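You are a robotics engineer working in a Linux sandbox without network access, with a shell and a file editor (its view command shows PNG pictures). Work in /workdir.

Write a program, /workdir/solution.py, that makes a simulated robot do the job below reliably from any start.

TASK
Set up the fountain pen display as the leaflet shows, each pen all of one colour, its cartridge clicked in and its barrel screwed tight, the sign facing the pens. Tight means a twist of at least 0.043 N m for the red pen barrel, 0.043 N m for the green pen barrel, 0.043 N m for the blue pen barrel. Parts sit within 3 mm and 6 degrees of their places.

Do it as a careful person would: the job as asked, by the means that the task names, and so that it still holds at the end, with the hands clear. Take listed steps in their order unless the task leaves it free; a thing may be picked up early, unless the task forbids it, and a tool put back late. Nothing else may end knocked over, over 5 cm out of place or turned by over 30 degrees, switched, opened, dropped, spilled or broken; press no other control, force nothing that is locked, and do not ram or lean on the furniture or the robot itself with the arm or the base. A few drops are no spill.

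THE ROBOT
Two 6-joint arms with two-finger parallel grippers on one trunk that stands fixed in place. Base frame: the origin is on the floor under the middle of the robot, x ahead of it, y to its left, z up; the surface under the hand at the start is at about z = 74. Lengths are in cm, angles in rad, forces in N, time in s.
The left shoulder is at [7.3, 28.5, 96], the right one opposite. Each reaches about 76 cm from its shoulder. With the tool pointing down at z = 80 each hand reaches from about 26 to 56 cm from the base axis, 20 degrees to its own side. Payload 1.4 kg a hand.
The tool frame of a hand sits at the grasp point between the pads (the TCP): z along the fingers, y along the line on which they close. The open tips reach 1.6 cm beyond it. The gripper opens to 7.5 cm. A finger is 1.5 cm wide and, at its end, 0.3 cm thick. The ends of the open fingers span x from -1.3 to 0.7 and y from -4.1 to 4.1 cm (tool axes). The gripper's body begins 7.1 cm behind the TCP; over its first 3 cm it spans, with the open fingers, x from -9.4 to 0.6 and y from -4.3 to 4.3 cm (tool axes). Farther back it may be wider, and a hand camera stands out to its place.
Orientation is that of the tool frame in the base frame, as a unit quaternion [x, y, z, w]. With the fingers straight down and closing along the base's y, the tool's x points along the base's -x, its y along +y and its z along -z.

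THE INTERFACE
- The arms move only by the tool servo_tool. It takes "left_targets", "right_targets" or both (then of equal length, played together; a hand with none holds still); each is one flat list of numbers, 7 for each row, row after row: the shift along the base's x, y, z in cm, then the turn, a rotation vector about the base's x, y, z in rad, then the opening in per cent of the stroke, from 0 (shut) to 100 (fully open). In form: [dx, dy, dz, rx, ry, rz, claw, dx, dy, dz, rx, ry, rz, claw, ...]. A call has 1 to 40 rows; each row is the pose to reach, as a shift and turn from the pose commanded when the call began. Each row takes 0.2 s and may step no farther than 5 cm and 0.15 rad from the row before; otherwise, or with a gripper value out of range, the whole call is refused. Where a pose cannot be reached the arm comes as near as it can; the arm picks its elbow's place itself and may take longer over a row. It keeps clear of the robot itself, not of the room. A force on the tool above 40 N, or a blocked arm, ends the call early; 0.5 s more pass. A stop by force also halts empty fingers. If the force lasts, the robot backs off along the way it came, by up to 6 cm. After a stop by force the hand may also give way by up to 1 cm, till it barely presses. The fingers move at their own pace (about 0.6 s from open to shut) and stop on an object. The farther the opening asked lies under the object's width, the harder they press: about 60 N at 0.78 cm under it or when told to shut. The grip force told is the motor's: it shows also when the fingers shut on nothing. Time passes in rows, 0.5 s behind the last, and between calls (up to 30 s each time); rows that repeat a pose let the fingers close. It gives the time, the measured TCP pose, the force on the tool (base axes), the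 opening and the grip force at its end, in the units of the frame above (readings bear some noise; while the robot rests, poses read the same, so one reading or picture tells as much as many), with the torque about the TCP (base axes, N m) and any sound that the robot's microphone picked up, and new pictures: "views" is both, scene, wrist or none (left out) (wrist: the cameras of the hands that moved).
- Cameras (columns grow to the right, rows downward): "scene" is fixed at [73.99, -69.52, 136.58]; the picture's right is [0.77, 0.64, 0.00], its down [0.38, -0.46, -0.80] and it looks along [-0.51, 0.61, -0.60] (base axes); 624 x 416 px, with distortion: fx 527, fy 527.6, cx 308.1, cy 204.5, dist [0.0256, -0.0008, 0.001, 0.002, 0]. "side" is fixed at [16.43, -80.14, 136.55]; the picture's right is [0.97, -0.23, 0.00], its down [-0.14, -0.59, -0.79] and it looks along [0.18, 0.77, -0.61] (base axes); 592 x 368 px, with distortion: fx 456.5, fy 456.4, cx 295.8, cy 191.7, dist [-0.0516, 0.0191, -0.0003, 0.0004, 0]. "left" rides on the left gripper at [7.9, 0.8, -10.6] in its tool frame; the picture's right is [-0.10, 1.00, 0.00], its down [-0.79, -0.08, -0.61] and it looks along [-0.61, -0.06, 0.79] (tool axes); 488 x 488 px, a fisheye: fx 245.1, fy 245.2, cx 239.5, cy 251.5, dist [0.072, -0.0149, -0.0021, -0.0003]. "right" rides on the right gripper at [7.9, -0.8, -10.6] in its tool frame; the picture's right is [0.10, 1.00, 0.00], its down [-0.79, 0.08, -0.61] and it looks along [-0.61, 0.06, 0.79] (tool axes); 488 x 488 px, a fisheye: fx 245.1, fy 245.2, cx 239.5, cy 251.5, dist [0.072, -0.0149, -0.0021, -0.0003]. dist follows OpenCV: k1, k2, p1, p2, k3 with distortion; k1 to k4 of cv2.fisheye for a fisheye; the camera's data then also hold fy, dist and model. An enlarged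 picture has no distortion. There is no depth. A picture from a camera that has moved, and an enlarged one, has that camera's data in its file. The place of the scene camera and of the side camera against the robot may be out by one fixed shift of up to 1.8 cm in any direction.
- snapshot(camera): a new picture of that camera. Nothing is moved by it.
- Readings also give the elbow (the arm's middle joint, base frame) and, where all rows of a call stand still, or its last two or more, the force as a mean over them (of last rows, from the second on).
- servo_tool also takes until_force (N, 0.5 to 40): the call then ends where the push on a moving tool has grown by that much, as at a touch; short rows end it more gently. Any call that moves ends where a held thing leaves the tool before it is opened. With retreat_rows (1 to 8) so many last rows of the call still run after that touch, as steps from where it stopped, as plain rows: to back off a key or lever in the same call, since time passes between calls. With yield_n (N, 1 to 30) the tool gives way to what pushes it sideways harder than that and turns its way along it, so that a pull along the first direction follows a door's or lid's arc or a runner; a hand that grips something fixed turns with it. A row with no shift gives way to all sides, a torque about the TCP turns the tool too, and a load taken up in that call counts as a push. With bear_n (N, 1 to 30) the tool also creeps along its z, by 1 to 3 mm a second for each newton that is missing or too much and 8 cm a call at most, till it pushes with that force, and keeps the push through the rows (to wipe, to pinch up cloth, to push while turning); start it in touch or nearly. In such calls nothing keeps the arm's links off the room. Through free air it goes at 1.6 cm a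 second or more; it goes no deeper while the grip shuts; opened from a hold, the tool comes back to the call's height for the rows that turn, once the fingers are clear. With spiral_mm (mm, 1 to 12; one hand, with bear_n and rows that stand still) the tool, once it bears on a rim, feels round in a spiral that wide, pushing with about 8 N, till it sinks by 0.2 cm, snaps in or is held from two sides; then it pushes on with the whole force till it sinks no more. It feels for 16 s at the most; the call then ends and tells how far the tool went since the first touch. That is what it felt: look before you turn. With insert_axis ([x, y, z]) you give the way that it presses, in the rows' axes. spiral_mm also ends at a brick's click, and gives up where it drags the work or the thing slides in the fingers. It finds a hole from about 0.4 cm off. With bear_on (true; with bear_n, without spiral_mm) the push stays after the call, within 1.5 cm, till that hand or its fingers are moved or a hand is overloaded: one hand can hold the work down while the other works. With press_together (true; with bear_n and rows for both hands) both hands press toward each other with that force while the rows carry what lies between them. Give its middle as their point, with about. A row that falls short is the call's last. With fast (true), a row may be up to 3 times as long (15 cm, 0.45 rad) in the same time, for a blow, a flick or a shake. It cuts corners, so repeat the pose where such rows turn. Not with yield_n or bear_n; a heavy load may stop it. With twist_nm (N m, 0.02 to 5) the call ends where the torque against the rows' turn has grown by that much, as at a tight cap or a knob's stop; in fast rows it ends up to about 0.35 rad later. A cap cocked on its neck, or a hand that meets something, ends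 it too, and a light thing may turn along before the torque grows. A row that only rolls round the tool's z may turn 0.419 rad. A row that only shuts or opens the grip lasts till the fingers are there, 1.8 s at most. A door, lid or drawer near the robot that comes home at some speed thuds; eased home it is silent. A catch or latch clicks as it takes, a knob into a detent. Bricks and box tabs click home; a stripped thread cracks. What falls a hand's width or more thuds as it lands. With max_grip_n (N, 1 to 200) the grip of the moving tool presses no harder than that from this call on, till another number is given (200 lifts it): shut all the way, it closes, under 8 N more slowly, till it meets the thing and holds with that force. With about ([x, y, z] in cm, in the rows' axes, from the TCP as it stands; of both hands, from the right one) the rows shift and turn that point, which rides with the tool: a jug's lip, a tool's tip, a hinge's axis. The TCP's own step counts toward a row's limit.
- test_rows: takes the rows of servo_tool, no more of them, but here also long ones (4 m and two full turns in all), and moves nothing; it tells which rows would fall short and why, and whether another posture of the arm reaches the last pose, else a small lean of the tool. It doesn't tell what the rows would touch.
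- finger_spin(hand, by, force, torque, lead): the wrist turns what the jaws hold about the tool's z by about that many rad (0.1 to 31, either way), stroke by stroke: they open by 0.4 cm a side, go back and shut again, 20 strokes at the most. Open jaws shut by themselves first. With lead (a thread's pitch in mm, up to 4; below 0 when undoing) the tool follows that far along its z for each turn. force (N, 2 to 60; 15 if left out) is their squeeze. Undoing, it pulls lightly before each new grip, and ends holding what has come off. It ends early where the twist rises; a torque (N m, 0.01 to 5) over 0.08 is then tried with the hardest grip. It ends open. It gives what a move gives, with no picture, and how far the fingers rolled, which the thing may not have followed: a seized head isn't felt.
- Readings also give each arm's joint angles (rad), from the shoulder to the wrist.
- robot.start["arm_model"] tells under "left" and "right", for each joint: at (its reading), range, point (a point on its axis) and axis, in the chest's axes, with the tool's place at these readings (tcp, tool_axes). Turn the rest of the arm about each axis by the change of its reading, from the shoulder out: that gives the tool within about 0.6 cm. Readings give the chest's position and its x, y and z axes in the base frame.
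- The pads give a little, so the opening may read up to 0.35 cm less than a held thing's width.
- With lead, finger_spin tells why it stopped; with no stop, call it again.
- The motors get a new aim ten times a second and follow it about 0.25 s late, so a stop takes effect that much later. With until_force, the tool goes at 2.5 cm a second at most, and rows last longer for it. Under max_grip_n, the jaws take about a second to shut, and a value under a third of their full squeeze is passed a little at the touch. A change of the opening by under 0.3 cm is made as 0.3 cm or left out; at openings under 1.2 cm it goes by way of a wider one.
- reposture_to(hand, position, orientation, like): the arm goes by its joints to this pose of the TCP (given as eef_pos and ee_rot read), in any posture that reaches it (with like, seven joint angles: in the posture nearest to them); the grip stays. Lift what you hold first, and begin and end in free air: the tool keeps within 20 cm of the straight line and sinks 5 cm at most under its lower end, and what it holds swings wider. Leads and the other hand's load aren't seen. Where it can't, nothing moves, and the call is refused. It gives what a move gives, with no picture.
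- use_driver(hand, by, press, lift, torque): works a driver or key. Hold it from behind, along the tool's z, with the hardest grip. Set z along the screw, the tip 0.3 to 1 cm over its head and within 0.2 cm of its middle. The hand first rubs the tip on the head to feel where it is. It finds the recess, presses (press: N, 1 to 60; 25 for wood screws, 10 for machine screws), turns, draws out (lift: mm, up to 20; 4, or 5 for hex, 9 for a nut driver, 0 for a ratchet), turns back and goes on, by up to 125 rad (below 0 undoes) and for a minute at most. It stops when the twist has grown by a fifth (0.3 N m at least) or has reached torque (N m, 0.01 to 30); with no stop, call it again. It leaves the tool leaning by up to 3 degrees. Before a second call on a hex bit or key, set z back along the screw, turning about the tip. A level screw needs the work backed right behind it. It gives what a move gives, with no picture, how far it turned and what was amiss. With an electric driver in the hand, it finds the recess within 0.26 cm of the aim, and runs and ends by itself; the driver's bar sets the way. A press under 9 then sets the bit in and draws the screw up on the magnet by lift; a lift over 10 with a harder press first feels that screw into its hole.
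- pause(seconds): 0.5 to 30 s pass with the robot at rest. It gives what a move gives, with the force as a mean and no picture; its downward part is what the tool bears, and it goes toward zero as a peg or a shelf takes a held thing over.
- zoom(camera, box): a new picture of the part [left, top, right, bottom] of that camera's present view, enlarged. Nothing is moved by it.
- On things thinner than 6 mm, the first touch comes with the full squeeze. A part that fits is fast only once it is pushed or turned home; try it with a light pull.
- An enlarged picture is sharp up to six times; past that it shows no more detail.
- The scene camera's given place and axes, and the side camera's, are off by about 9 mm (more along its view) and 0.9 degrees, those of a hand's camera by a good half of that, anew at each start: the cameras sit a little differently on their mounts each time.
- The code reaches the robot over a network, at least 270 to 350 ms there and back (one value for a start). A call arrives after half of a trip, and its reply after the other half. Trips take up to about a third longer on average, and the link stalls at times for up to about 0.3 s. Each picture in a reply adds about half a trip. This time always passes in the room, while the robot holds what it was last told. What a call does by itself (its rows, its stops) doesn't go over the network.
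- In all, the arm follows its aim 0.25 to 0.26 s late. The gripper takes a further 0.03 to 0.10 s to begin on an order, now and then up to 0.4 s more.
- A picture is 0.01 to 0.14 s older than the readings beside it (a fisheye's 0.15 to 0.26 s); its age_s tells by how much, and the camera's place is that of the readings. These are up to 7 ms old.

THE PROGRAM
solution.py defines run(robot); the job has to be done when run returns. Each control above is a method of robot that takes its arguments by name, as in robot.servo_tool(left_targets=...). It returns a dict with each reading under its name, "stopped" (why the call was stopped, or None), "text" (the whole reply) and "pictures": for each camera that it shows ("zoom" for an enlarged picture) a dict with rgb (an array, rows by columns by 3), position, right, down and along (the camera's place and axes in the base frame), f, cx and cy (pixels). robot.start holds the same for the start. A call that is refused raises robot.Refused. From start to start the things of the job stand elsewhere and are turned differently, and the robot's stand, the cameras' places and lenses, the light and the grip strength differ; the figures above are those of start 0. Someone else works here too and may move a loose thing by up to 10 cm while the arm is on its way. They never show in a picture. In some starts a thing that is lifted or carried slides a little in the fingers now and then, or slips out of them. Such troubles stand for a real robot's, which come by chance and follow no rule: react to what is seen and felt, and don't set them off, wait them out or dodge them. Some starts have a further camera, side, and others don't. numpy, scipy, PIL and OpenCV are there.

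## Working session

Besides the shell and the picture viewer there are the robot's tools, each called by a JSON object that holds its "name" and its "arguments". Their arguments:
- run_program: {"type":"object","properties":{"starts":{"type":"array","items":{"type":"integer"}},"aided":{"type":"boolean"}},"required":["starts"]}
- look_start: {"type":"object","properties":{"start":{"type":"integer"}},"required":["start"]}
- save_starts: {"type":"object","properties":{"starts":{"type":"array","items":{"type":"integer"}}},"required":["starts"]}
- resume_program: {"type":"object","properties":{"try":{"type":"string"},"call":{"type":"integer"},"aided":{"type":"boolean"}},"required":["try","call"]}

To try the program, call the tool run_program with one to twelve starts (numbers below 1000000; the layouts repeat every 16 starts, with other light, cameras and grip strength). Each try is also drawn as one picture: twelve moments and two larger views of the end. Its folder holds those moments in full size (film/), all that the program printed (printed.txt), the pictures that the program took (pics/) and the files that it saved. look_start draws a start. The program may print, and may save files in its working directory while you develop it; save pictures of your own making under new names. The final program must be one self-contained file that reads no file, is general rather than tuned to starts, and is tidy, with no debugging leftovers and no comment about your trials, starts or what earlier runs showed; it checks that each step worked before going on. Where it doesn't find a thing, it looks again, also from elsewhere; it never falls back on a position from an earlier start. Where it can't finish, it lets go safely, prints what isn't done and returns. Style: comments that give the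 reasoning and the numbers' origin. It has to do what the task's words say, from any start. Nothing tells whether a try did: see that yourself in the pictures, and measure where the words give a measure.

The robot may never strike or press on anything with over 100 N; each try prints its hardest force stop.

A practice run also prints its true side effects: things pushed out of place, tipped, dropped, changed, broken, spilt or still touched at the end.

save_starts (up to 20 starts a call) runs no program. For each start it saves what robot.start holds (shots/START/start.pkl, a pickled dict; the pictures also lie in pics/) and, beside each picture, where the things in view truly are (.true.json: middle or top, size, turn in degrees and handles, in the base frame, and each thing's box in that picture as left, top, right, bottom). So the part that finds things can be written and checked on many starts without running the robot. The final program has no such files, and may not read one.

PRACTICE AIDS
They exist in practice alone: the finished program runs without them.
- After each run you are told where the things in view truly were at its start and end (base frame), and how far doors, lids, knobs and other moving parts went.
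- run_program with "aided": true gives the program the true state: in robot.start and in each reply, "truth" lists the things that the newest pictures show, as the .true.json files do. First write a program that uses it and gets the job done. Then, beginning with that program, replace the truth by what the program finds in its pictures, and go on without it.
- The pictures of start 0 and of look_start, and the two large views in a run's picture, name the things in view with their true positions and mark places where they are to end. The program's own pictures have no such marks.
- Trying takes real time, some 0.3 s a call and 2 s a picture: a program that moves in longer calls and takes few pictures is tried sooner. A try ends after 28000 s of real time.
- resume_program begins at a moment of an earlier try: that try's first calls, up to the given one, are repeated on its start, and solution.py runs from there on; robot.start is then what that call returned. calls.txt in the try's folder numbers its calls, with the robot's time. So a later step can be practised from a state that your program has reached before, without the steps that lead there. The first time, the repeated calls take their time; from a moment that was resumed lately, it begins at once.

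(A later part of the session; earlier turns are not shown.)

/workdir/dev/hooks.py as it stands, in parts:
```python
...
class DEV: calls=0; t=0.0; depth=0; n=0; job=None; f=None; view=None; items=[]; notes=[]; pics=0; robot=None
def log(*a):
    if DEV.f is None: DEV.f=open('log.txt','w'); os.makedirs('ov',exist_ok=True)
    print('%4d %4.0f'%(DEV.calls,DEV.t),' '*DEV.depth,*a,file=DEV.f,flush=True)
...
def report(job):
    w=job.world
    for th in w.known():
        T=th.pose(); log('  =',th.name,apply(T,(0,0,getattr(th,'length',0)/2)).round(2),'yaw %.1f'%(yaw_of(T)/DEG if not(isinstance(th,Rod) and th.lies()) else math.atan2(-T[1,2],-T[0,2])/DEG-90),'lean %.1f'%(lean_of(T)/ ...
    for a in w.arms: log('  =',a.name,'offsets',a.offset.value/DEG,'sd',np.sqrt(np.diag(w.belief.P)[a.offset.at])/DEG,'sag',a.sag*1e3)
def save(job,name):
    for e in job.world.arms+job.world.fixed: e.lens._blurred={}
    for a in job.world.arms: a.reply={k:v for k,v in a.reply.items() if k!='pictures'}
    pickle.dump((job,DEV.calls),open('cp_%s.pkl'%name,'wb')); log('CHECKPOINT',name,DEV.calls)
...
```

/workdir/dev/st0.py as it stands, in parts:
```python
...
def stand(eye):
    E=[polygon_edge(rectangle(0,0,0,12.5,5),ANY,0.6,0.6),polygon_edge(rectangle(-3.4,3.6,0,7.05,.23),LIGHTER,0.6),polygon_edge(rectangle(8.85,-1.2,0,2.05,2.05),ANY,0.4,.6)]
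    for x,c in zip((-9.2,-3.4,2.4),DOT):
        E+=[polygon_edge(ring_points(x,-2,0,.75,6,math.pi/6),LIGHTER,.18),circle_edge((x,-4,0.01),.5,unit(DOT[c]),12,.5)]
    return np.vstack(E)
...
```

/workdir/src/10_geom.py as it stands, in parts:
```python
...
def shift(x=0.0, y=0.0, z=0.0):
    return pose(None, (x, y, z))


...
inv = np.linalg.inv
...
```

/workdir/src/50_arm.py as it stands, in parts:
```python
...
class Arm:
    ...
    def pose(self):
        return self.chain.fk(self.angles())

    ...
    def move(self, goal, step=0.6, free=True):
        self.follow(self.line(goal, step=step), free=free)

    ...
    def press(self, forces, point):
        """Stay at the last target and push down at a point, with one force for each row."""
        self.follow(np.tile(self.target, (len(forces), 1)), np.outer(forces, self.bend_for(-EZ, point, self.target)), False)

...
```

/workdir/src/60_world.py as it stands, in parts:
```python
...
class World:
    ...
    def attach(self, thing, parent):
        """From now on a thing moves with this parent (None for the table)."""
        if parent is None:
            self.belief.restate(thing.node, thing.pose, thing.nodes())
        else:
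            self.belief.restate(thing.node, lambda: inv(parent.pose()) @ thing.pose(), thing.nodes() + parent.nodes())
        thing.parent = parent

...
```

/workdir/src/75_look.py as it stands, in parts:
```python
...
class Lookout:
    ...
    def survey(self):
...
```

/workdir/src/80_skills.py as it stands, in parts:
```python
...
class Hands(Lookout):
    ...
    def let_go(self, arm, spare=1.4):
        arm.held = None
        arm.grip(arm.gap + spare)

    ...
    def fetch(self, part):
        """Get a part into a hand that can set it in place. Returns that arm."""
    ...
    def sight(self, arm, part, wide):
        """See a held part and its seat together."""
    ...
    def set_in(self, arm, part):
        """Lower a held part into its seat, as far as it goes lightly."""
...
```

```bash
cd /workdir && cat src/70_plan.py src/75_look.py
```

```text
# ----------------------------------------------------------------------------------------------
# Planning: which poses are free, and how to get from one to another.
# ----------------------------------------------------------------------------------------------

TABLE_TOP = [(HERE, (5, -90, 60), (110, 90, TABLE))]
TRUNK = [(HERE, (-20, -45, 70), (13, 45, 91)), (HERE, (-6, -5, 90), (7, 5, 150))]  # its deck and its post
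UPPER_ARM = len(LIMBS[1])
ALL_LIMBS = sum(map(len, LIMBS.values()))


def ball_gaps(a, a_radii, b, b_radii):
    """The least gap between two sets of balls, or between stacks of such sets."""
    a, b = (np.asarray(p - (40, 0, 90), np.float32) for p in (a, b))
    square = (a * a).sum(-1)[..., :, None] + (b * b).sum(-1)[..., None, :] - 2 * a @ np.swapaxes(b, -1, -2)
    return (np.sqrt(np.maximum(square, 0)) - np.float32(a_radii[:, None] + b_radii)).min(axis=(-1, -2))


def load_balls(thing, T):
    """Balls that fill a thing held at T in the tool frame."""
    balls = np.vstack([fill(low, high, max(1.3, np.subtract(high, low).min() / 2.1)) for _, low, high in thing.boxes])
    return np.c_[apply(T, balls[:, :3]), balls[:, 3]]


class Planner:
    def __init__(self, world):
        self.world, self.random, self.unexplored = world, np.random.default_rng(0), []

    def obstacles(self, ignore=(), table=TABLE_TOP):
        things = self.world.known([*ignore, *(arm.held for arm in self.world.arms)])
        return Boxes(table + TRUNK + self.unexplored + [box for thing in things for box in thing.placed_boxes()])

    def load(self, arm):
        return None if arm.held is None else load_balls(arm.held, arm.held.node.value)

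    def clearance(self, arm, angles, gap, boxes, load=None, alone=False):
        """How far the arm stays from the boxes, from itself and from the other arm, for each posture."""
        centres, radii = arm.balls(angles, gap, load)
        room = (boxes.distance(centres[:, :-UPPER_ARM]) - radii[:-UPPER_ARM]).min(axis=1)
        # The camera and what the hand holds can swing against the arm's own long links.
        own = ball_gaps(centres[:, :-ALL_LIMBS - 7], radii[:-ALL_LIMBS - 7], centres[:, -UPPER_ARM - 2:], radii[-UPPER_ARM - 2:])
        own = np.minimum(own, ball_gaps(centres[:, -ALL_LIMBS - 5:-ALL_LIMBS - 4], radii[-ALL_LIMBS - 5:-ALL_LIMBS - 4],
                                        centres[:, -ALL_LIMBS + 2:], radii[-ALL_LIMBS + 2:]))
        room = np.minimum(room, own + 1.0)
        if not alone:
            other = self.world.other(arm)
            room = np.minimum(room, ball_gaps(centres, radii, *other.balls(other.angles(), other.gap, self.load(other))))
        return room

    def rate(self, arm, poses, gap, lift, touched, load=None):
        """A cost for working at each tool pose, coming down on it from `lift` above; infinite where
        the arm cannot. It is meant to come close to the table and to the things in `touched`."""
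        stations = [arm.solve(shift(z=height) @ poses) for height in np.linspace(0, lift, 2 + int(lift / 3))]
        room = np.minimum(stations[0][1], np.min([room for _, room in stations[1:]], axis=0) + 0.02)
        cost, ok = np.full(len(poses), np.inf), room > 0.02
        if ok.any():
            centres, radii = arm.balls(stations[0][0][ok], gap)
            close = Boxes(TABLE_TOP + [box for thing in touched[1:] for box in thing.placed_boxes()])
            ok[ok] = (close.distance(centres) - radii).min(axis=1) > 0
        if ok.any():
            boxes = self.obstacles(touched, [])
            clear = np.min([self.clearance(arm, angles[ok], gap, boxes, load, True) for angles, _ in stations], axis=0)
            cost[ok] = np.where(clear > 0, np.maximum(0.2 - room[ok], 0) * 8 + np.maximum(1 - clear, 0) ** 2 * 2, np.inf)
        return cost

    def picks(self, arm, part):
        """The ways to pick a part up, as (cost, grip, opening to come with), best first."""
        grips, found = part.pick_grips(), {}
        touched = [part] + ([] if part.parent is None else [part.parent])
        # Where a wall is near, the fingers come with less to spare, at the risk of brushing the part.
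        for (spare, risk), span in itertools.product(((1.5, 0), (0.9, 0.6), (0.5, 1.6)), {grip.span for grip in grips}):
            some = [grip for grip in grips if grip.span == span and found.get(grip, (np.inf,))[0] > grip.cost + risk + 0.3]
            if some:
                poses = np.array([self.open_pose(part, grip, span + spare) for grip in some])
                for grip, cost in zip(some, self.rate(arm, poses, span + spare, 5, touched)):
                    if cost + grip.cost + risk < found.get(grip, (np.inf,))[0]:
                        found[grip] = (cost + grip.cost + risk, grip, span + spare)
        return sorted(found.values(), key=lambda pick: pick[0])

    @staticmethod
    def open_pose(part, grip, opening):
        """The tool's pose for a grip while the fingers are still open: one may rest on the table."""
        T = part.grip_frame() @ grip.entry
        return shift(z=max(0, TABLE + 0.05 + lowest_tip(T, opening, -EZ))) @ T

    def bases(self, part):
        """The part, and what it stands on and in once it is in place."""
        inside = [self.world.cartridges[part.colour]] if isinstance(part, Barrel) else []
        return [part, part.base, self.world.stand] + inside

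    def placings(self, arm, part):
        """For each kind of grip with which the arm can set a part in place, the cost of that."""
        best = {}
        for width in {grip.width for grip in part.grips}:
            grips = [grip for grip in part.grips if grip.width == width]
            poses = part.seats()[0] @ np.array([grip.T for grip in grips])
            for grip, cost in zip(grips, self.rate(arm, poses, width + 1, part.clear + 2.5, self.bases(part))):
                if cost + grip.cost < best.get(grip.kind, np.inf):
                    best[grip.kind] = cost + grip.cost
        return best

    def best_seat(self, arm, part):
        """Which of its like seats the held part can best be set in, or None."""
        poses = part.seats() @ inv(part.node.value)
        cost = self.rate(arm, poses, arm.gap + 1, part.clear + 2.5, self.bases(part), self.load(arm))
        cost += 0.3 * np.square(arm.solve(poses)[0][:, 4:] * (2, 1)).sum(axis=1)
        return int(cost.argmin()) if np.isfinite(cost.min()) else None

    def meetings(self, held, gap, part, placings):
        """The grips, with their costs, by which a part held at `held` in one hand can be taken by
        the other, and then set in place."""
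        own, found = hand_balls(gap + 0.8), []
        for grip in part.grips:
            beside = held @ grip.T
            # The robot's own guard keeps hands apart that point nearly the same way.
            if grip.kind in placings and (beside[2, 2] < math.cos(80 * DEG) or norm(beside[:3, 3]) > 8):
                balls = hand_balls(grip.width + 1.2)
                way = np.array([beside @ shift(z=-back) for back in (0, 2, 5)])
                clear = ball_gaps(apply(way, balls[:, :3]), balls[:, 3], own[:, :3], own[:, 3]).min()
                if clear > 0.2:
                    found.append((placings[grip.kind] + 2 * max(1.2 - clear, 0) + max(beside[2, 2] + 0.1, 0), grip))
        return sorted(found, key=lambda meeting: meeting[0])

    def handovers(self, giver, held, gap, meetings):
        """Where the hands can meet: yields the giver's angles and the taker's grip, best first."""
        taker, meetings = self.world.other(giver), meetings[:60]
        beside = np.array([held @ grip.T for _, grip in meetings])
        x, y, z, heading, tilt, roll = grid((30, 37, 44), (-10, 0, 10), (82, 88, 94), np.arange(-90, 91, 22.5) * DEG,
                                            np.arange(-15, 91, 15) * DEG, np.arange(-90, 91, 30) * DEG)
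        poses = placed(aimed(heading + np.arctan2(y - giver.chain.base[1, 3], x - 6), tilt) @ spin(2, roll), np.c_[x, y, z])
        angles, room = giver.solve(poses)
        poses, angles, room = (v[room > 0.12] for v in (poses, angles, room))
        boxes, options = self.obstacles(), []
        # Should the part fall, it is to fall only a little way, and on bare table.
        below = self.obstacles(table=[]).distance(poses[:, :3, 3] * (1, 1, 0) + (0, 0, TABLE + 1))
        given = np.maximum(0.3 - room, 0) * 4 + 0.05 * (poses[:, 2, 3] - 82) + 0.08 * np.maximum(6 - below, 0)
        for k, (cost, _) in enumerate(meetings):
            room = np.minimum(taker.solve(poses @ beside[k])[1], taker.solve(poses @ beside[k] @ shift(z=-6))[1])
            total = np.where(room > 0.1, cost + given + np.maximum(0.3 - room, 0) * 4, np.inf)
            options += [(total[n], n, k) for n in np.argsort(total)[:150] if np.isfinite(total[n])]
        options.sort()
        for first in range(0, len(options), 60):
            _, n, k = (np.array(v) for v in zip(*options[first:first + 60]))
            back = giver.solve(poses[n] @ shift(z=-4))[0]
            ok = np.minimum(*(self.clearance(giver, q, gap + 1.5, boxes, None, True) for q in (angles[n], back))) > 1.5
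            mine, radii = giver.balls(angles[n], gap)
            for distance in (0, 6):
                q = taker.solve(poses[n] @ beside[k] @ shift(z=-distance))[0]
                theirs = taker.balls(q, 3.0)[0]
                ok &= self.clearance(taker, q, 3.0, boxes, None, True) > 1.5
                ok &= ball_gaps(mine[:, -ALL_LIMBS:], radii[-ALL_LIMBS:], theirs, radii) > 2.5
                ok &= ball_gaps(theirs[:, -ALL_LIMBS:], radii[-ALL_LIMBS:], mine, radii) > 2.5
            for a, b in zip(n[ok], k[ok]):
                yield angles[a], meetings[b][1]

    def route(self, arm, goal, ignore=()):
        """Postures between which the joints can sweep freely, ending at the goal."""
        boxes, load, start = self.obstacles(ignore), self.load(arm), arm.angles()
        gap = max(arm.gap, arm.opening)
        ends = self.clearance(arm, np.array([start, goal]), gap, boxes, load)
        tips = arm.chain.fk(np.array([start, goal]))
        stops = [start, goal]
        for T, way in itertools.product(tips, ((0, 0, 4), (0, 0, 9))):
            for back in (0, 4, 9):
                angles, room = arm.solve(shift(*way) @ T @ shift(z=-back))
                stops += [angles] if room > 0 else []
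        for margin, extra in ((2.0, 25), (1.2, 90), (0.5, 200)):
            spots = self.random.uniform((24, -45, 86), (52, 45, 106), (8 * extra, 3))
            angles, room = arm.solve(placed(aimed(*self.random.uniform((-2.6, -0.2), (2.6, 0.9), (8 * extra, 2)).T), spots))
            nodes = np.vstack([stops, angles[room > 0.05][:extra]])
            nodes = np.vstack([nodes[:2], nodes[2:][self.clearance(arm, nodes[2:], gap, boxes, load) > margin]])

            def free(a, b):
                path = np.linspace(a, b, 3 + int(np.abs(b - a) @ (50, 40, 35, 25, 20, 10) / 1.6))
                # Close to its ends a route need be no freer than they are.
                away = np.linalg.norm(arm.chain.fk(path)[:, None, :3, 3] - tips[:, :3, 3], axis=2)
                need = np.minimum(margin, (ends - 0.1 + 0.15 * away).min(axis=1))
                return bool(np.all(self.clearance(arm, path, gap, boxes, load) >= need))

            length = np.abs(nodes[:, None] - nodes) @ (3, 2, 2, 1, 1, 0.6) + 0.3
            checked = set()
            for _ in range(4 * extra):
                before = dijkstra(length, indices=1, return_predecessors=True)[1]
                if before[0] < 0:
                    break
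                way = [0]
                while way[-1] != 1:
                    way.append(before[way[-1]])
                for a, b in zip(way, way[1:]):
                    if (a, b) not in checked and not free(nodes[a], nodes[b]):
                        length[a, b] = length[b, a] = np.inf
                        break
                    checked.add((a, b))
                else:
                    return nodes[way]
        raise Trouble(f"no free way for the {arm.name} arm")

    def viewpoint(self, arm, point, ignore=(), distance=22, unlike=(), lowest=0, steep=False):
        """Angles from which the hand's camera sees a point, or None.

        The view should be near, steep, and from another side than the directions in `unlike`.
        """
        heading, tilt, far, slant = grid(np.arange(-170, 171, 20) * DEG, np.arange(-15, 61, 15) * DEG,
                                         distance * np.array([1, 1.3, 1.7, 2.2]), (-0.35, 0.05))
        R = aimed(heading, tilt)
        # The point is to lie ahead of the fingertips in the picture, where no part of the hand is.
        ray = unit(np.c_[slant, np.zeros(len(slant)), np.ones(len(slant))])
        poses = placed(R, point - np.einsum("nij,nj->ni", R[:, :3, :3], arm.mount.value[:3, 3] + far[:, None] * ray))
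        angles, room = arm.solve(poses)
        sight = np.einsum("nij,nj->ni", R[:, :3, :3], ray)
        cost = far / distance + (6 * (sight[:, 2] + 1) if steep else 2 * np.maximum(sight[:, 2] + 0.8, 0)) + 0.12 * np.abs(angles - arm.angles()).sum(axis=1)
        for direction in unlike:
            cost += 6 * np.maximum(sight @ direction - 0.7, 0)
        boxes = self.obstacles()
        hiding = Boxes(TRUNK + [box for thing in self.world.known(ignore) for box in thing.placed_boxes()])
        order = [k for k in np.argsort(cost) if room[k] > 0.03 and poses[k, 2, 3] > lowest and sight[k, 2] < -0.35][:120]
        if order:
            for k, clear in zip(order, self.clearance(arm, angles[order], arm.gap, boxes, self.load(arm))):
                if clear > 2 and not hiding.hide(point[None], point - far[k] * sight[k], 0.2)[0]:
                    return angles[k]
        return None


# ----------------------------------------------------------------------------------------------
# Getting about and finding things.
# ----------------------------------------------------------------------------------------------


class Lookout:
    def __init__(self, robot):
        self.world = World(robot)
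        self.planner, self.colours_known = Planner(self.world), False

    def travel(self, arm, angles, ignore=()):
        stops = self.planner.route(arm, angles, ignore)
        arm.follow(np.vstack([arm.sweep(a, b) for a, b in zip(stops, stops[1:])]))

    def park(self, arm):
        """Out to its own side, where it hides little and is out of the other arm's way."""
        side = np.sign(arm.chain.base[1, 3])
        angles = arm.solve(placed(aimed(0.9 * side, 0), (23, 50 * side, 99)))[0]
        if np.abs(angles - arm.angles()).max() > 0.15:
            self.travel(arm, angles)

    def nearest_arms(self, point):
        return sorted(self.world.arms, key=lambda arm: norm(arm.chain.base[:3, 3] - point))

    def go_and_see(self, arm, point, **options):
        """Point the hand's camera at a place. False if the arm cannot."""
        self.park(self.world.other(arm))
        angles = self.planner.viewpoint(arm, point, **options)
        if angles is not None:
            self.travel(arm, angles)
        return angles is not None

    def look(self, eye, things, points=None, margin=1.0):
        """Take an enlarged picture and learn from it. Tells for each thing whether it was seen."""
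        world = self.world
        view = world.picture(eye, things[-1].corners() if points is None else points, margin)
        if eye in world.arms:
            world.see_fingers(eye, view)
        for block in (world.stand, world.nib_holder, world.barrel_holder):
            if block.known and block not in things:
                world.observe(eye, view, block, 0.8)
        return [world.observe(eye, view, thing) for thing in things]

    def spot(self, eye, view, thing):
        """Search a whole picture for a thing, and make sure of it in an enlarged one."""
        for x, y, yaw, _ in self.world.candidates(eye, view, thing, 2):
            T = thing.resting(x, y, yaw)
            corners = np.vstack([apply(T @ local, box_corners(low, high)) for local, low, high in thing.boxes])
            if self.world.locate(eye, self.world.picture(eye, corners, 3.0), thing, thing.sure):
                return True
        return False

    def find(self, things):
        """Find things anywhere on the table: from the fixed cameras, then with the hands'."""
        world, missing = self.world, list(things)
        last = [thing.middle() for thing in things if thing.known]
        for thing in things:
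            thing.known = False

        def search(eye):
            view = world.picture(eye)
            for thing in list(missing):
                if self.spot(eye, view, thing):
                    missing.remove(thing)
                    self.furnish(thing)
            return not missing

        for arm in world.arms:
            self.park(arm)
        if any(search(eye) for eye in world.fixed):
            return
        # What they cannot see lies behind something, so the hands look down from all over.
        places = [(x, y, TABLE) for x in (58, 36) for y in (24, 42, 6, -12, -30, -45)]
        places.sort(key=lambda place: min([norm(place - point) for point in last], default=0))
        for place in map(np.array, places):
            arm = self.nearest_arms(place)[0]
            if self.go_and_see(arm, place, distance=24, lowest=90, steep=True) and search(arm):
                return
        raise Trouble("cannot find the " + ", the ".join(thing.name for thing in missing))

    def furnish(self, holder):
        """What stands in a holder is known as soon as the holder is."""
        world = self.world
        if holder is world.nib_holder and not world.sign.known:
            world.put(world.sign, holder, holder.SIGN, variances(0.05, 0.05, 0.03, 0.03, 0.005, 0.005))
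        if holder is world.barrel_holder and not world.barrels["red"].known:
            self.set_out(world.barrels, COLOURS)
            self.set_out(world.cartridges, COLOURS)

    def set_out(self, parts, order):
        holder = self.world.barrel_holder
        for colour, x in zip(order, holder.PLACES):
            part = parts[colour]
            self.world.put(part, holder, shift(x, *part.in_holder), variances(0.03, 0.03, 0.02, 0.012, 0.012, 0.1))

    def read_colours(self, eye):
        """Which colour stands where in the barrel holder. False if the picture leaves a doubt."""
        world, holder = self.world, self.world.barrel_holder
        view = world.picture(eye, np.vstack([holder.corners(), holder.middle() + 9 * EZ]))
        if not world.observe(eye, view, holder):
            return False
        for parts in (world.barrels, world.cartridges):
            rod, votes = parts["red"], []
            for x in holder.PLACES:
                points = np.add((x, *rod.in_holder), np.outer(np.linspace(0.35, 0.7, 8) * rod.length, EZ))
                shades = view.shades(view.pixels(apply(inv(eye.camera()) @ holder.pose(), points)), world.table_colour[eye])
                votes.append({colour: int(np.sum(shades == SHADES.index(colour))) for colour in COLOURS})
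            tally = sorted((sum(vote[colour] for vote, colour in zip(votes, order)), order)
                           for order in itertools.permutations(COLOURS))
            if tally[-1][0] < tally[-2][0] + 5:
                return False
            self.set_out(parts, tally[-1][1])
        return True

    def calibrate(self, arm):
        """The joints read some degrees wrong. Views of the stand from three sides tell by how much."""
        world, sides = self.world, []
        holders = sorted((world.nib_holder, world.barrel_holder), key=lambda h: norm(h.middle() - arm.chain.base[:3, 3]))
        for turn in range(7):
            target = holders[0] if len(sides) == 1 and turn < 4 else world.stand
            if not self.go_and_see(arm, target.middle(), ignore=[target], distance=26 + 2 * turn % 6, unlike=sides, lowest=93):
                continue
            view = world.picture(arm)
            world.see_fingers(arm, view)
            if not sides:
                world.locate(arm, view, world.stand, 0.75, anew=False)
            if any([world.observe(arm, view, block, 0.75) for block in (world.stand, *holders)]):
                self.look(arm, [target])
                if target is world.barrel_holder and not self.colours_known:
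                    self.colours_known = self.read_colours(arm)
                sides.append(unit(target.middle() - arm.camera()[:3, 3]))
            if len(sides) == 3:
                return
        if not sides:
            raise Trouble(f"the {arm.name} hand's camera does not find the stand")

    def survey(self):
        world = self.world
        for arm in world.arms:
            world.see_fingers(arm, arm.lens)
        # Till all is found, the hands keep above the tallest part and short of the leaflet.
        self.planner.unexplored = [(HERE, (14, -70, TABLE), (90, 70, 85)), (HERE, (60, -70, TABLE), (90, 70, 101))]
        self.find([world.stand, world.barrel_holder, world.nib_holder, world.leaflet])
        self.planner.unexplored.pop()
        for eye in world.fixed[1:]:
            self.look(eye, [world.stand], margin=12)
        self.colours_known = any(self.read_colours(eye) for eye in world.fixed)
        for arm in world.arms:
            self.calibrate(arm)
        for arm in self.nearest_arms(world.barrel_holder.middle()) * 2:
            if not self.colours_known and self.go_and_see(arm, world.barrel_holder.middle(), ignore=world.things):
                self.colours_known = self.read_colours(arm)
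        if not self.colours_known:
            raise Trouble("cannot tell the colours in the barrel holder")
        self.find([world.bottle, *world.nibs.values()])
        self.planner.unexplored = []
```

```bash
cd /workdir && cat src/80_skills.py dev/hooks.py build.sh dev/lib.py dev/ov.py dev/cmp.py dev/draw.py dev/mont.py
```

```text
# ----------------------------------------------------------------------------------------------
# Picking parts up, passing them from hand to hand, and setting them in place.
# ----------------------------------------------------------------------------------------------


class Hands(Lookout):
    def close_in(self, arm, goal, back, look, within):
        """Bring the tool to goal(), which shifts as look() improves the belief."""
        for _ in range(4):
            arm.come_down(goal(), back)
            look()
            miss = goal()[:3, 3] - arm.pose()[:3, 3]
            along = miss @ unit(back)
            if norm(miss - along * unit(back)) < within and abs(along) < 0.3:
                return

    def insist_on(self, arm, part):
        """Look at a part with the hand's camera; it must not be missing."""
        if self.look(arm, [part], margin=2.0)[0] is False:
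            raise Trouble(f"the {part.name} is not where it was")

    def shut_on(self, arm, part, width, force):
        """Grip a part, and take it to lie between the pads."""
        arm.grip(0, force)
        if not width - 0.4 < arm.gap < width + 0.3:
            raise Trouble(f"the {arm.name} hand shut to {arm.gap:.2f} cm on the {part.name}")
        T = inv(arm.pose()) @ part.pose()
        pad = np.array([0, 0, TIP - 0.5])
        T = shift(*pad) @ pose(swing(T[:3, :3] @ part.face(T[1, :3], width), EY)) @ shift(*-pad) @ T
        T[1, 3] = 0
        arm.held = part
        self.world.put(part, arm, T, part.play(0.12) + part.roll_doubt(width))

    def let_go(self, arm, spare=1.4):
        arm.held = None
        arm.grip(arm.gap + spare)

    def pick(self, arm, part, grip, opening):
        """Pick a part up from where it rests."""
        def goal(height):
            return shift(z=height) @ self.planner.open_pose(part, grip, opening)

        self.park(self.world.other(arm))
        arm.opening = opening
        over = part.corners()[:, 2].max() + 0.4 + lowest_tip(goal(0), opening, -EZ)
        self.travel(arm, arm.solve(goal(over + 3.5))[0])
        self.insist_on(arm, part)
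        self.close_in(arm, lambda: goal(over), 1.6 * EZ, lambda: self.insist_on(arm, part), (opening - grip.span) / 6)
        if part.lies():
            # The table sets the depth: the fingertips rest on it with about a newton.
            arm.move(shift(z=-0.4) @ part.grip_frame() @ grip.entry, 0.4, free=False)
        else:
            arm.move(goal(0), 0.5)
        self.shut_on(arm, part, grip.width, part.squeeze)
        arm.move(shift(z=over + 2.5) @ arm.pose(), 0.5)
        self.check_hold(arm)

    def check_hold(self, arm):
        """See how a part lies in the hand, as it may have slid."""
        part = arm.held
        if arm.gap < 0.15:
            raise Trouble(f"the {part.name} has slipped out of the hand")
        self.world.belief.loosen(part.node, part.play(0.05))
        self.insist_on(arm, part)

    def hand_over(self, giver, part):
        taker = self.world.other(giver)
        meetings = self.planner.meetings(part.node.value, giver.gap, part, self.planner.placings(taker, part))
        self.park(taker)
        for angles, grip in itertools.islice(self.planner.handovers(giver, part.node.value, giver.gap, meetings), 0, 200, 40):
            def goal(back):
                return part.pose() @ grip.T @ shift(z=-back)

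            self.travel(giver, angles)
            self.check_hold(giver)
            taker.opening = grip.width + 1.4
            if taker.can_reach([goal(6), goal(3), goal(-0.5)]):
                break
        else:
            raise Trouble(f"the hands find no place to pass the {part.name}")
        over = 0.4 + lowest_tip(inv(part.pose()) @ goal(0) @ shift(z=0), 0, -EZ) + part.boxes[-1][2][2]
        self.travel(taker, taker.solve(goal(over + 4))[0])
        self.insist_on(taker, part)
        self.close_in(taker, lambda: goal(over), -1.6 * goal(0)[:3, 2], lambda: self.insist_on(taker, part), 0.15)
        self.close_in(taker, lambda: goal(0), -(over + 0.6) * goal(0)[:3, 2], lambda: self.insist_on(taker, part), 0.12)
        self.shut_on(taker, part, grip.width, part.squeeze)
        self.let_go(giver, 1.0)
        giver.move(giver.pose() @ shift(z=-5), 0.5)
        self.check_hold(taker)

    def fetch(self, part):
        """Get a part into a hand that can set it in place. Returns that arm."""
        planner, plans = self.planner, []
        placings = {arm: planner.placings(arm, part) for arm in self.world.arms}
        for arm in self.world.arms:
            picks = planner.picks(arm, part)
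            plans += [(cost + placings[arm][grip.kind] - grip.cost / 2, arm, grip, opening)
                      for cost, grip, opening in picks if grip.kind in placings[arm]]
            for cost, grip, opening in picks:
                if cost + 2 > min([plan[0] for plan in plans], default=np.inf):
                    break
                meetings = planner.meetings(inv(grip.T), grip.width, part, placings[self.world.other(arm)])
                if meetings:
                    plans.append((cost + 2 + meetings[0][0], arm, grip, opening))
        if not plans:
            raise Trouble(f"no hand can get at the {part.name}")
        _, arm, grip, opening = min(plans, key=lambda plan: plan[0])
        self.pick(arm, part, grip, opening)
        if grip.kind in placings[arm]:
            return arm
        self.hand_over(arm, part)
        return self.world.other(arm)

    def sight(self, arm, part, wide):
        """See a held part and its seat together."""
        world = self.world
        things = [world.stand] + [thing for thing in self.planner.bases(part)[1:] if thing is not world.stand] + [part]
        points = np.vstack([part.corners(), apply(part.seats()[0], part.entry * EZ)])
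        seen = self.look(arm, things, points, 6.0 if wide else 2.0)
        if seen[0] is False or seen[-1] is False:
            raise Trouble(f"the {part.name if seen[0] else 'stand'} is not where it was")
        if wide:
            for eye in world.fixed:
                self.look(eye, things, points, 4.0)

    def set_in(self, arm, part):
        """Lower a held part into its seat, as far as it goes lightly."""
        self.park(self.world.other(arm))
        turned = self.planner.best_seat(arm, part)
        if turned is None:
            raise Trouble(f"the {arm.name} hand cannot set the {part.name} in place")

        def goal(height, aside=(0, 0)):
            return shift(*aside, height) @ part.seats()[turned] @ inv(part.node.value)

        def off():
            return part.pose()[:3, 3] - part.seats()[turned][:3, 3] + part.close_fit * (part.pose()[:3, 2] - EZ)

        self.travel(arm, arm.solve(goal(part.clear + 2.5))[0])
        self.check_hold(arm)
        self.sight(arm, part, True)
        self.close_in(arm, lambda: goal(part.clear + 0.5), 1.5 * EZ, lambda: self.sight(arm, part, True), 0.12)
        back = min(part.entry + 1.2, 2.4)
        if part.clear > part.entry:
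            self.close_in(arm, lambda: goal(part.entry + 0.4), (back - 0.8) * EZ, lambda: self.sight(arm, part, False), 0.08)
        misses = []
        for _ in range(14):
            arm.come_down(goal(-0.1, next_try(misses)), back * EZ, free=False)
            if off()[2] < part.entry - 0.35:
                return
            misses.append(off()[:2])
            self.world.belief.loosen(part.node, part.play(0.03))
            if len(misses) % 3 == 1:
                self.sight(arm, part, False)
        raise Trouble(f"the {part.name} does not go into its place")


def next_try(misses):
    """Where to come down next: at the likeliest place for the hole, given where it was not."""
    places = np.column_stack(grid(*[np.arange(-0.3, 0.31, 0.02)] * 2))
    chance = np.exp(-0.5 * np.square(places / 0.09).sum(axis=1))
    for miss in misses:
        chance *= 1 - 0.9 * np.exp(-0.5 * np.square((places - miss) / 0.055).sum(axis=1))
    return places[chance.argmax()]


# ======================= development hooks (not in the final program) =======================
import os, pickle, sys, time, traceback
np.set_printoptions(precision=2, suppress=True, linewidth=200)
exec(open('/workdir/dev/draw.py').read())
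class DEV: calls=0; t=0.0; depth=0; n=0; job=None; f=None; view=None; items=[]; notes=[]; pics=0; robot=None
def log(*a):
    if DEV.f is None: DEV.f=open('log.txt','w'); os.makedirs('ov',exist_ok=True)
    print('%4d %4.0f'%(DEV.calls,DEV.t),' '*DEV.depth,*a,file=DEV.f,flush=True)
def nm(x):
    if hasattr(x,'name'): return x.name
    if isinstance(x,Grip):
        return 'grip(tilt %.0f w %.2f span %.2f c %.1f)'%(math.degrees(math.atan2(-x.T[2,0],-x.T[2,2])),x.width,x.span,x.cost)
    if isinstance(x,(list,tuple)): return '['+','.join(nm(y) for y in x)+']'
    if isinstance(x,float): return '%.2f'%x
    if isinstance(x,np.ndarray): return str(x) if x.size<8 else 'arr'
    return '' if callable(x) else str(x)
class Spy:
    def __init__(s,r): s.__dict__['r']=r
    def __getattr__(s,k):
        f=getattr(s.r,k)
        if k in('start','Refused'): return f
        def call(**kw):
            DEV.calls+=1; r=f(**kw); DEV.t=r.get('time_s',DEV.t)
            if k in('zoom','snapshot'): DEV.pics+=1
            odd=[l for l in r['text'].split('\n') if any(w in l.lower() for w in('sound','click','thud','crack','short','heard','left the'))]
            if r.get('stopped') or odd: log('!!',k,r.get('stopped'),' / '.join(odd)[:300])
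            return r
        return call
    def __reduce__(s): return (int,())
def traced(cls,*names):
    for n in names:
        def mk(f,n):
            def g(self,*a,**k):
                log('>',n,*[nm(x) for x in a]); DEV.depth+=1
                try: return f(self,*a,**k)
                finally: DEV.depth-=1
            return g
        if hasattr(cls,n): setattr(cls,n,mk(getattr(cls,n),n))
def flush_view():
    if DEV.view is not None:
        v,name=DEV.view
        cv2.imwrite('ov/%s.jpg'%name,draw(v,DEV.items,1.0,0.6,name+'\n'+'\n'.join(DEV.notes))[...,::-1])
    DEV.view,DEV.items,DEV.notes=None,[],[]
_pic=World.picture
def picture(self,eye,*a,**k):
    flush_view(); v=_pic(self,eye,*a,**k); v.tag='%04d_%s'%(DEV.calls,eye.name); DEV.view=(v,v.tag); return v
World.picture=picture
def note(view,th,fit,col,what):
    if DEV.view and DEV.view[0] is view and fit.seen:
        DEV.items.append((th.outline,fit.T,col)); DEV.notes.append('%s %s %.2f/%d'%(what,th.name,fit.agree,fit.seen))
_fit,_learn,_search,_obs=World.fit,World.learn,World.search,World.observe
def fit(self,eye,view,th,*a,**k):
    f=_fit(self,eye,view,th,*a,**k); f.view=view; DEV.last=f if not k else DEV.last; return f
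def search(self,eye,view,th,least):
    f=_search(self,eye,view,th,least)
    if f is None: log('  search',eye.name,th.name,'none')
    else: f.view=view
    return f
def learn(self,eye,th,f):
    rd,nd=lambda: inv(eye.camera())@th.pose(),eye.camera_nodes()+th.nodes()
    su=self.belief.surprise(rd,nd,f); T0=rd(); _learn(self,eye,th,f); T1=rd(); d=gap_between(T0,T1)
    note(f.view,th,Fit(T1,agree=f.agree,seen=f.seen),(0,255,255),'')
    log('  %s sees %s %.2f/%d su %.1f d %s r %s'%(eye.name,th.name,f.agree,f.seen,su,10*(T1-T0)[:3,3].round(2),(d[3:]/DEG).round(1)))
    with open('fits.pkl','ab') as o: pickle.dump((getattr(f.view,'tag',None),th.name,T1,f.agree,eye.camera(),th.parent and th.parent.name),o)
def observe(self,eye,view,th,*a,**k):
    r=_obs(self,eye,view,th,*a,**k)
    if r is False: note(view,th,DEV.last,(255,0,0),'NO'); log('  %s MISSES %s %.2f/%d'%(eye.name,th.name,DEV.last.agree,DEV.last.seen))
    return r
World.fit,World.learn,World.search,World.observe=fit,learn,search,observe
_follow,_grip=Arm.follow,Arm.grip
def follow(self,path,*a,**k):
    _follow(self,path,*a,**k); T=self.pose()
    log('  %s %d rows at %s miss mm %s q %s'%(self.name,len(path),T[:3,3].round(1),(10*(T-self.chain.fk(path[-1]))[:3,3]).round(1),np.round(1e3*(self.angles()-path[-1])).astype(int)))
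def grip(self,*a,**k):
    _grip(self,*a,**k); log('  %s grip %s -> gap %.2f force %.1f'%(self.name,a,self.gap,self.reply[self.name+'_grasp_force']))
Arm.follow,Arm.grip=follow,grip
for cls in (Lookout,Hands,globals().get('Job')):
    if cls: traced(cls,*[n for n,f in vars(cls).items() if callable(f) and n[0]!='_' and n not in
        ('look','nearest_arms','park','travel','furnish','set_out','insist_on','spot') and not isinstance(f,staticmethod)])
def report(job):
    w=job.world
    for th in w.known():
        T=th.pose(); log('  =',th.name,apply(T,(0,0,getattr(th,'length',0)/2)).round(2),'yaw %.1f'%(yaw_of(T)/DEG if not(isinstance(th,Rod) and th.lies()) else math.atan2(-T[1,2],-T[0,2])/DEG-90),'lean %.1f'%(lean_of(T)/DEG),th.parent and th.parent.name)
    for a in w.arms: log('  =',a.name,'offsets',a.offset.value/DEG,'sd',np.sqrt(np.diag(w.belief.P)[a.offset.at])/DEG,'sag',a.sag*1e3)
def save(job,name):
    for e in job.world.arms+job.world.fixed: e.lens._blurred={}
    for a in job.world.arms: a.reply={k:v for k,v in a.reply.items() if k!='pictures'}
    pickle.dump((job,DEV.calls),open('cp_%s.pkl'%name,'wb')); log('CHECKPOINT',name,DEV.calls)
def load(path,robot):
    job,DEV.calls=pickle.load(open(path,'rb')); job.world.robot=robot
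    for a in job.world.arms: a.robot=robot
    return job
class _M: pass
_m=_M(); _m.__dict__=globals(); sys.modules['sol']=_m
for _c in list(globals().values()):
    if isinstance(_c,type) and _c.__module__==Thing.__module__ and _c is not Thing: _c.__module__='sol'
Thing.__module__='sol'
def run(robot):
    t0=time.process_time()
    try: main(Spy(robot))
    except Exception as e:
        log(traceback.format_exc()); print('EXC',repr(e)[:200])
    flush_view()
    if DEV.job: report(DEV.job)
    print('calls',DEV.calls,'pics',DEV.pics,'t %.0f'%DEV.t,'cpu %.0f'%(time.process_time()-t0))
#!/bin/bash
# ./build.sh            -> final program;  ./build.sh dev/m1.py -> with hooks and that main
cd /workdir; cat src/*.py > solution.py
[ -n "$1" ] && cat dev/hooks.py $1 >> solution.py
python -c "import ast;ast.parse(open('solution.py').read())" && wc -l solution.py
import glob,json,pickle,sys,os,time
for f in sorted(glob.glob('/workdir/src/[0-8]*.py')): exec(compile(open(f).read(),f,'exec'))
np.set_printoptions(precision=2,suppress=True,linewidth=170)
exec(open('/workdir/dev/draw.py').read())
def loadpic(f):
    p={k:(np.array(v) if isinstance(v,list) else v) for k,v in json.load(open(f[:-4]+'.json')).items()}
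    p['rgb']=cv2.imread(f)[...,::-1].copy(); return p
def truth(s):
    T={}
    for f in glob.glob(f'/workdir/shots/{s%16}/pics/*.true.json'):
        for t in json.load(open(f))['things']: T[t['name']]=t
    return T
class Fake:
    def __init__(s,n): s.start=pickle.load(open(f'/workdir/shots/{n}/start.pkl','rb'))
exec(open('/workdir/dev/lib.py').read())
NAME={'stand':'wooden pen stand','nib holder':'nib holder','barrel holder':'barrel holder','bottle':'square ink bottle','leaflet':'fountain pen leaflet','sign':'header sign'}
def tpose(th,tr):
    n=NAME.get(th.name,th.name.replace('cartridge','ink cartridge').replace(' barrel',' pen barrel'))
    t=tr[n]; x,y,z=t['centre']; yaw=t['yaw']*DEG
    if isinstance(th,Nib): return upright(x,y,z,yaw-math.pi/2)@spin(1,math.pi/2)@shift(z=-2.9)
    if isinstance(th,(Rod,Sign,Bottle)): return upright(x,y,t['foot_top_z'][0],yaw)
    return th.resting(x,y,yaw)
def fitfree(v,th,T0,uv=None,sp=(0.5,0.08)):
    T=inv(v.told)@T0
    if uv is not None:   # uv: pixel of the thing's middle
        c=apply(T,np.mean([np.add(b[1],b[2])/2 for b in th.boxes],axis=0)); d=norm(c); r=unit(np.r_[(np.array(uv)-v.centre)/v.f,1])
        T=pose(swing(unit(c),r))@T
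    best=None
    rolls=np.arange(0,60,15)*DEG if isinstance(th,Nib) else [0]
    for r in rolls:
      for k in range(5):
        g=shift(*(np.random.default_rng(k).normal(size=3)*0.3*(k>0)))@T@spin(2,r)
        f=fit_outline(v,th.outline,g,variances(*[sp[0]*2]*3,*[sp[1]]*3),None,0.6)
        if best is None or f.score>best.score: best=f
    return best
def true_world(s):
    w=World(Fake(s)); tr=truth(s); Z=1e-6*np.eye(6)
    for th in w.things:
        if th is w.leaflet: continue
        par={Cartridge:w.barrel_holder,Barrel:w.barrel_holder,Sign:w.nib_holder}.get(type(th))
        T=tpose(th,tr) if th is not w.sign else w.nib_holder.pose()@NibHolder.SIGN
        w.put(th,par,T if par is None else inv(par.pose())@T,Z)
    e=w.fixed[0]
    w.observe(e,e.lens,w.stand)
    if not w.locate(e,e.lens,w.leaflet,0.4): print('no leaflet')
    return w
def plan_map(w,x0=18,x1=78,y0=-12,y1=56,sc=7,text=''):
    im=np.full((int((x1-x0)*sc),int((y1-y0)*sc),3),40,np.uint8)
    px=lambda P:np.c_[(y1-P[:,1])*sc,(x1-P[:,0])*sc]
    for y in(30,-30):
        for r in(50,60): cv2.circle(im,tuple(int(v) for v in px(np.array([[6,y]]))[0]),r*sc,(70,70,70),1)
    for th in w.known():
        col={'red':(255,60,60),'green':(60,255,60),'blue':(90,140,255)}.get(getattr(th,'colour',''),(200,200,200))
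        for T,lo,hi in th.placed_boxes():
            cv2.polylines(im,[cv2.convexHull((16*px(apply(T,box_corners(lo,hi)))).astype(np.int32))],True,col,1,cv2.LINE_AA,4)
    cv2.putText(im,text,(3,14),0,0.5,(255,255,0),1)
    return im
# compare the final report of a run with the truth of its layout
exec(open('/workdir/dev/ov.py').read())
import re
for d in sys.argv[1:]:
    s=int(d.rstrip('/').split('start')[-1]); tr=truth(s); seen={}
    for l in open(d+'/log.txt'):
        m=re.search(r'= ([a-z ]+) \[(.*?)\] yaw (\S+)',l)
        if m: seen[m[1]]=(np.array(m[2].split(),float),float(m[3]))
    out=[]
    for n,(p,y) in seen.items():
        t=tr.get(NAME.get(n,n))
        if t and n not in('leaflet','sign'): out.append('%s %s %.1f'%(n[:5],(p-t['centre'])[:2].round(1),wrap(y-t['yaw'],90 if n=='bottle' else 360)))
    print(s,' | '.join(out))
def draw(view,items,sc=1.0,gamma=0.75,text=None):
    """items: (outline fn, T in camera frame)"""
    im=(255*(view.rgb/255)**gamma).astype(np.uint8)
    im[view.hidden>0]=im[view.hidden>0]*0.85+np.array([22,0,22])
    im=cv2.resize(im,None,fx=sc,fy=sc,interpolation=cv2.INTER_CUBIC if sc>=1 else cv2.INTER_AREA)
    for it in items:
        outline,T=it[:2]; col=it[2] if len(it)>2 else (0,255,255)
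        P=apply(T,outline(inv(T)[:3,3])[:,:3]); P=P[P[:,2]>1]
        for u in view.pixels(P):
            x,y=(int(round(x)) for x in np.clip((u+.5)*sc-.5,-99,9999))
            if sc*view.f[0]/np.linalg.norm(T[:3,3])>12: cv2.circle(im,(x,y),1,col,-1)
            elif 0<=x<im.shape[1] and 0<=y<im.shape[0]: im[y,x]=col
    if text:
        for k,l in enumerate(text.split('\n')):
            cv2.putText(im,l,(3,12+13*k),0,0.42,(0,0,0),3); cv2.putText(im,l,(3,12+13*k),0,0.42,(255,255,0),1)
    return im
def sheet(ims,cols,out='/workdir/dev/a.png'):
    h=max(i.shape[0] for i in ims); w=max(i.shape[1] for i in ims); rows=(len(ims)+cols-1)//cols
    M=np.zeros((rows*h,cols*w,3),np.uint8)
    for k,i in enumerate(ims): M[k//cols*h:k//cols*h+i.shape[0],k%cols*w:k%cols*w+i.shape[1]]=i
    cv2.imwrite(out,M[...,::-1])
import sys,cv2,numpy as np
out=sys.argv[1]; cols=int(sys.argv[2]); fs=sys.argv[3:]
sc=1.0
if fs[0].startswith('x'): sc=float(fs[0][1:]); fs=fs[1:]
ims=[cv2.imread(f) for f in fs]
if sc!=1: ims=[cv2.resize(i,None,fx=sc,fy=sc,interpolation=cv2.INTER_AREA if sc<1 else cv2.INTER_CUBIC) for i in ims]
h=max(i.shape[0] for i in ims); w=max(i.shape[1] for i in ims)
rows=(len(ims)+cols-1)//cols
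M=np.zeros((rows*h,cols*w,3),np.uint8)
for k,(i,f) in enumerate(zip(ims,fs)):
    cv2.putText(i,f.split('/')[-1][:-4],(3,12),0,0.45,(0,255,255),1)
    M[k//cols*h:k//cols*h+i.shape[0],k%cols*w:k%cols*w+i.shape[1]]=i
cv2.imwrite(out,M)
```

View /workdir/start0/pics/000_scene.png

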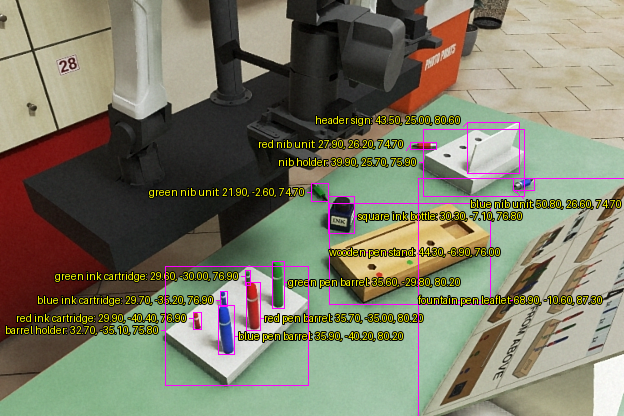

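```bash
cd /workdir && cat > dev/m2.py <<'EOF'
def main(robot):
    job=DEV.job=Hands(robot); job.survey(); save(job,'survey'); report(job)
    w=job.world
    nib=w.nibs['red']
    _ho=job.hand_over
    arm=job.fetch(nib); save(job,'fetched')
    job.set_in(arm,nib); save(job,'in')
    arm.press([2,4,6,6],nib.pose()[:3,3]); job.sight(arm,nib,True)
    log('rel',inv(w.stand.pose())@nib.pose())
    arm.press([4,2,0,0],nib.pose()[:3,3])
    w.attach(nib,w.stand); job.let_go(arm); arm.move(shift(z=3)@arm.pose(),0.5)
    job.sight(arm,nib,True)
    log('rel',inv(w.stand.pose())@nib.pose()); save(job,'nib1')
EOF
sed -i 's/    _ho=job.hand_over\n//' dev/m2.py && ./build.sh dev/m2.py
```

```text
2143 solution.py
```

{"name": "run_program", "arguments": {"starts": [0]}}

```text
start 0: the program ran to its end; ended at 112 s after 52 calls; force stops 0; side effects: none; picture: runs/011_start0/film.png
truly, at the start (base frame, cm): wooden pen stand middle [44.3, -6.9, 76.0], turned 69.0 degrees; red nib unit middle [27.9, 26.2, 74.7], turned 131.0 degrees; green nib unit middle [21.9, -2.6, 74.7], turned -111.0 degrees; blue nib unit middle [50.8, 26.6, 74.7], turned -18.0 degrees; header sign middle [43.5, 25.0, 80.6], turned -101.0 degrees; square ink bottle middle [30.3, -7.1, 76.8], turned -156.0 degrees; red ink cartridge middle [29.9, -40.4, 76.9], turned -88.0 degrees; red pen barrel middle [35.7, -35.0, 80.2], turned -88.0 degrees; green ink cartridge middle [29.6, -30.0, 76.9], turned -88.0 degrees; green pen barrel middle [35.6, -29.8, 80.2], turned -88.0 degrees; blue ink cartridge middle [29.7, -35.2, 76.9], turned -88.0 degrees; blue pen barrel middle [35.9, -40.2, 80.2], turned -88.0 degrees; barrel holder middle [32.7, -35.1, 75.8], turned -88.0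 degrees; nib holder middle [39.9, 25.7, 75.9], turned -101.0 degrees; fountain pen leaflet middle [68.9, -10.6, 87.3], turned -87.0 degrees
truly, at the end (base frame, cm): wooden pen stand middle [44.3, -6.9, 76.0], turned 69.0 degrees; red nib unit middle [27.9, 26.2, 74.7], turned 131.0 degrees; green nib unit middle [21.9, -2.6, 74.7], turned -111.0 degrees; blue nib unit middle [50.8, 26.6, 74.7], turned -18.0 degrees; header sign middle [43.5, 25.0, 80.6], turned -101.0 degrees; square ink bottle middle [30.3, -7.1, 76.8], turned -156.0 degrees; red ink cartridge middle [29.9, -40.4, 76.9], turned -88.0 degrees; red pen barrel middle [35.7, -35.0, 80.2], turned -88.0 degrees; green ink cartridge middle [29.6, -30.0, 76.9], turned -88.0 degrees; green pen barrel middle [35.6, -29.8, 80.2], turned -88.0 degrees; blue ink cartridge middle [29.7, -35.2, 76.9], turned -88.0 degrees; blue pen barrel middle [35.9, -40.2, 80.2], turned -88.0 degrees; nib holder middle [39.9, 25.7, 75.9], turned -101.0 degrees; barrel holder middle [32.7, -35.1, 75.8], turned -88.0 degrees
EXC Trouble('the left arm did not get there: no room')
calls 52 pics 35 t 112 cpu 9
```

```bash
cd /workdir/runs/011_start0 && grep -v '  = ' log.txt | tail -32 | cut -c1-220; tail -3 calls.txt | cut -c1-400
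```

```text
  52  112    !! servo_tool None left hand out of reach, approached as far as the arm can: row 21 (row 21: the arm would meet the robot's body; short by 1.2 cm and 0.0 rad)
  52  112  Traceback (most recent call last):
  File "solution.py", line 2125, in run
    try: main(Spy(robot))
         ~~~~^^^^^^^^^^^^
  File "solution.py", line 2136, in main
    arm=job.fetch(nib); save(job,'fetched')
  File "solution.py", line 2060, in g
    try: return f(self,*a,**k)
                ~^^^^^^^^^^^^^
  File "solution.py", line 1967, in fetch
    self.pick(arm, part, grip, opening)
    ~~~~~~~~~^^^^^^^^^^^^^^^^^^^^^^^^^^
  File "solution.py", line 2060, in g
    try: return f(self,*a,**k)
                ~^^^^^^^^^^^^^
  File "solution.py", line 1905, in pick
    self.travel(arm, arm.solve(goal(over + 3.5))[0])
    ~~~~~~~~~~~^^^^^^^^^^^^^^^^^^^^^^^^^^^^^^^^^^^^^
  File "solution.py", line 1714, in travel
    arm.follow(np.vstack([arm.sweep(a, b) for a, b in zip(stops, stops[1:])]))
    ~~~~~~~~~~^^^^^^^^^^^^^^^^^^^^^^^^^^^^^^^^^^^^^^^^^^^^^^^^^^^^^^^^^^^^^^^^
  File "solution.py", line 2097, in follow
    _follow(self,path,*a,**k); T=self.pose()
    ~~~~~~~^^^^^^^^^^^^^^^^^^
  File "solution.py", line 1176, in follow
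    self.send(self.spaced(aims))
    ~~~~~~~~~^^^^^^^^^^^^^^^^^^^
  File "solution.py", line 1151, in send
    raise Trouble(f"the {self.name} arm did not get there: {self.reply['stopped'] or 'no room'}")
sol.Trouble: the left arm did not get there: no room

50 104.9 s snapshot
51 105.5 s zoom
52 111.6 s servo_tool
```

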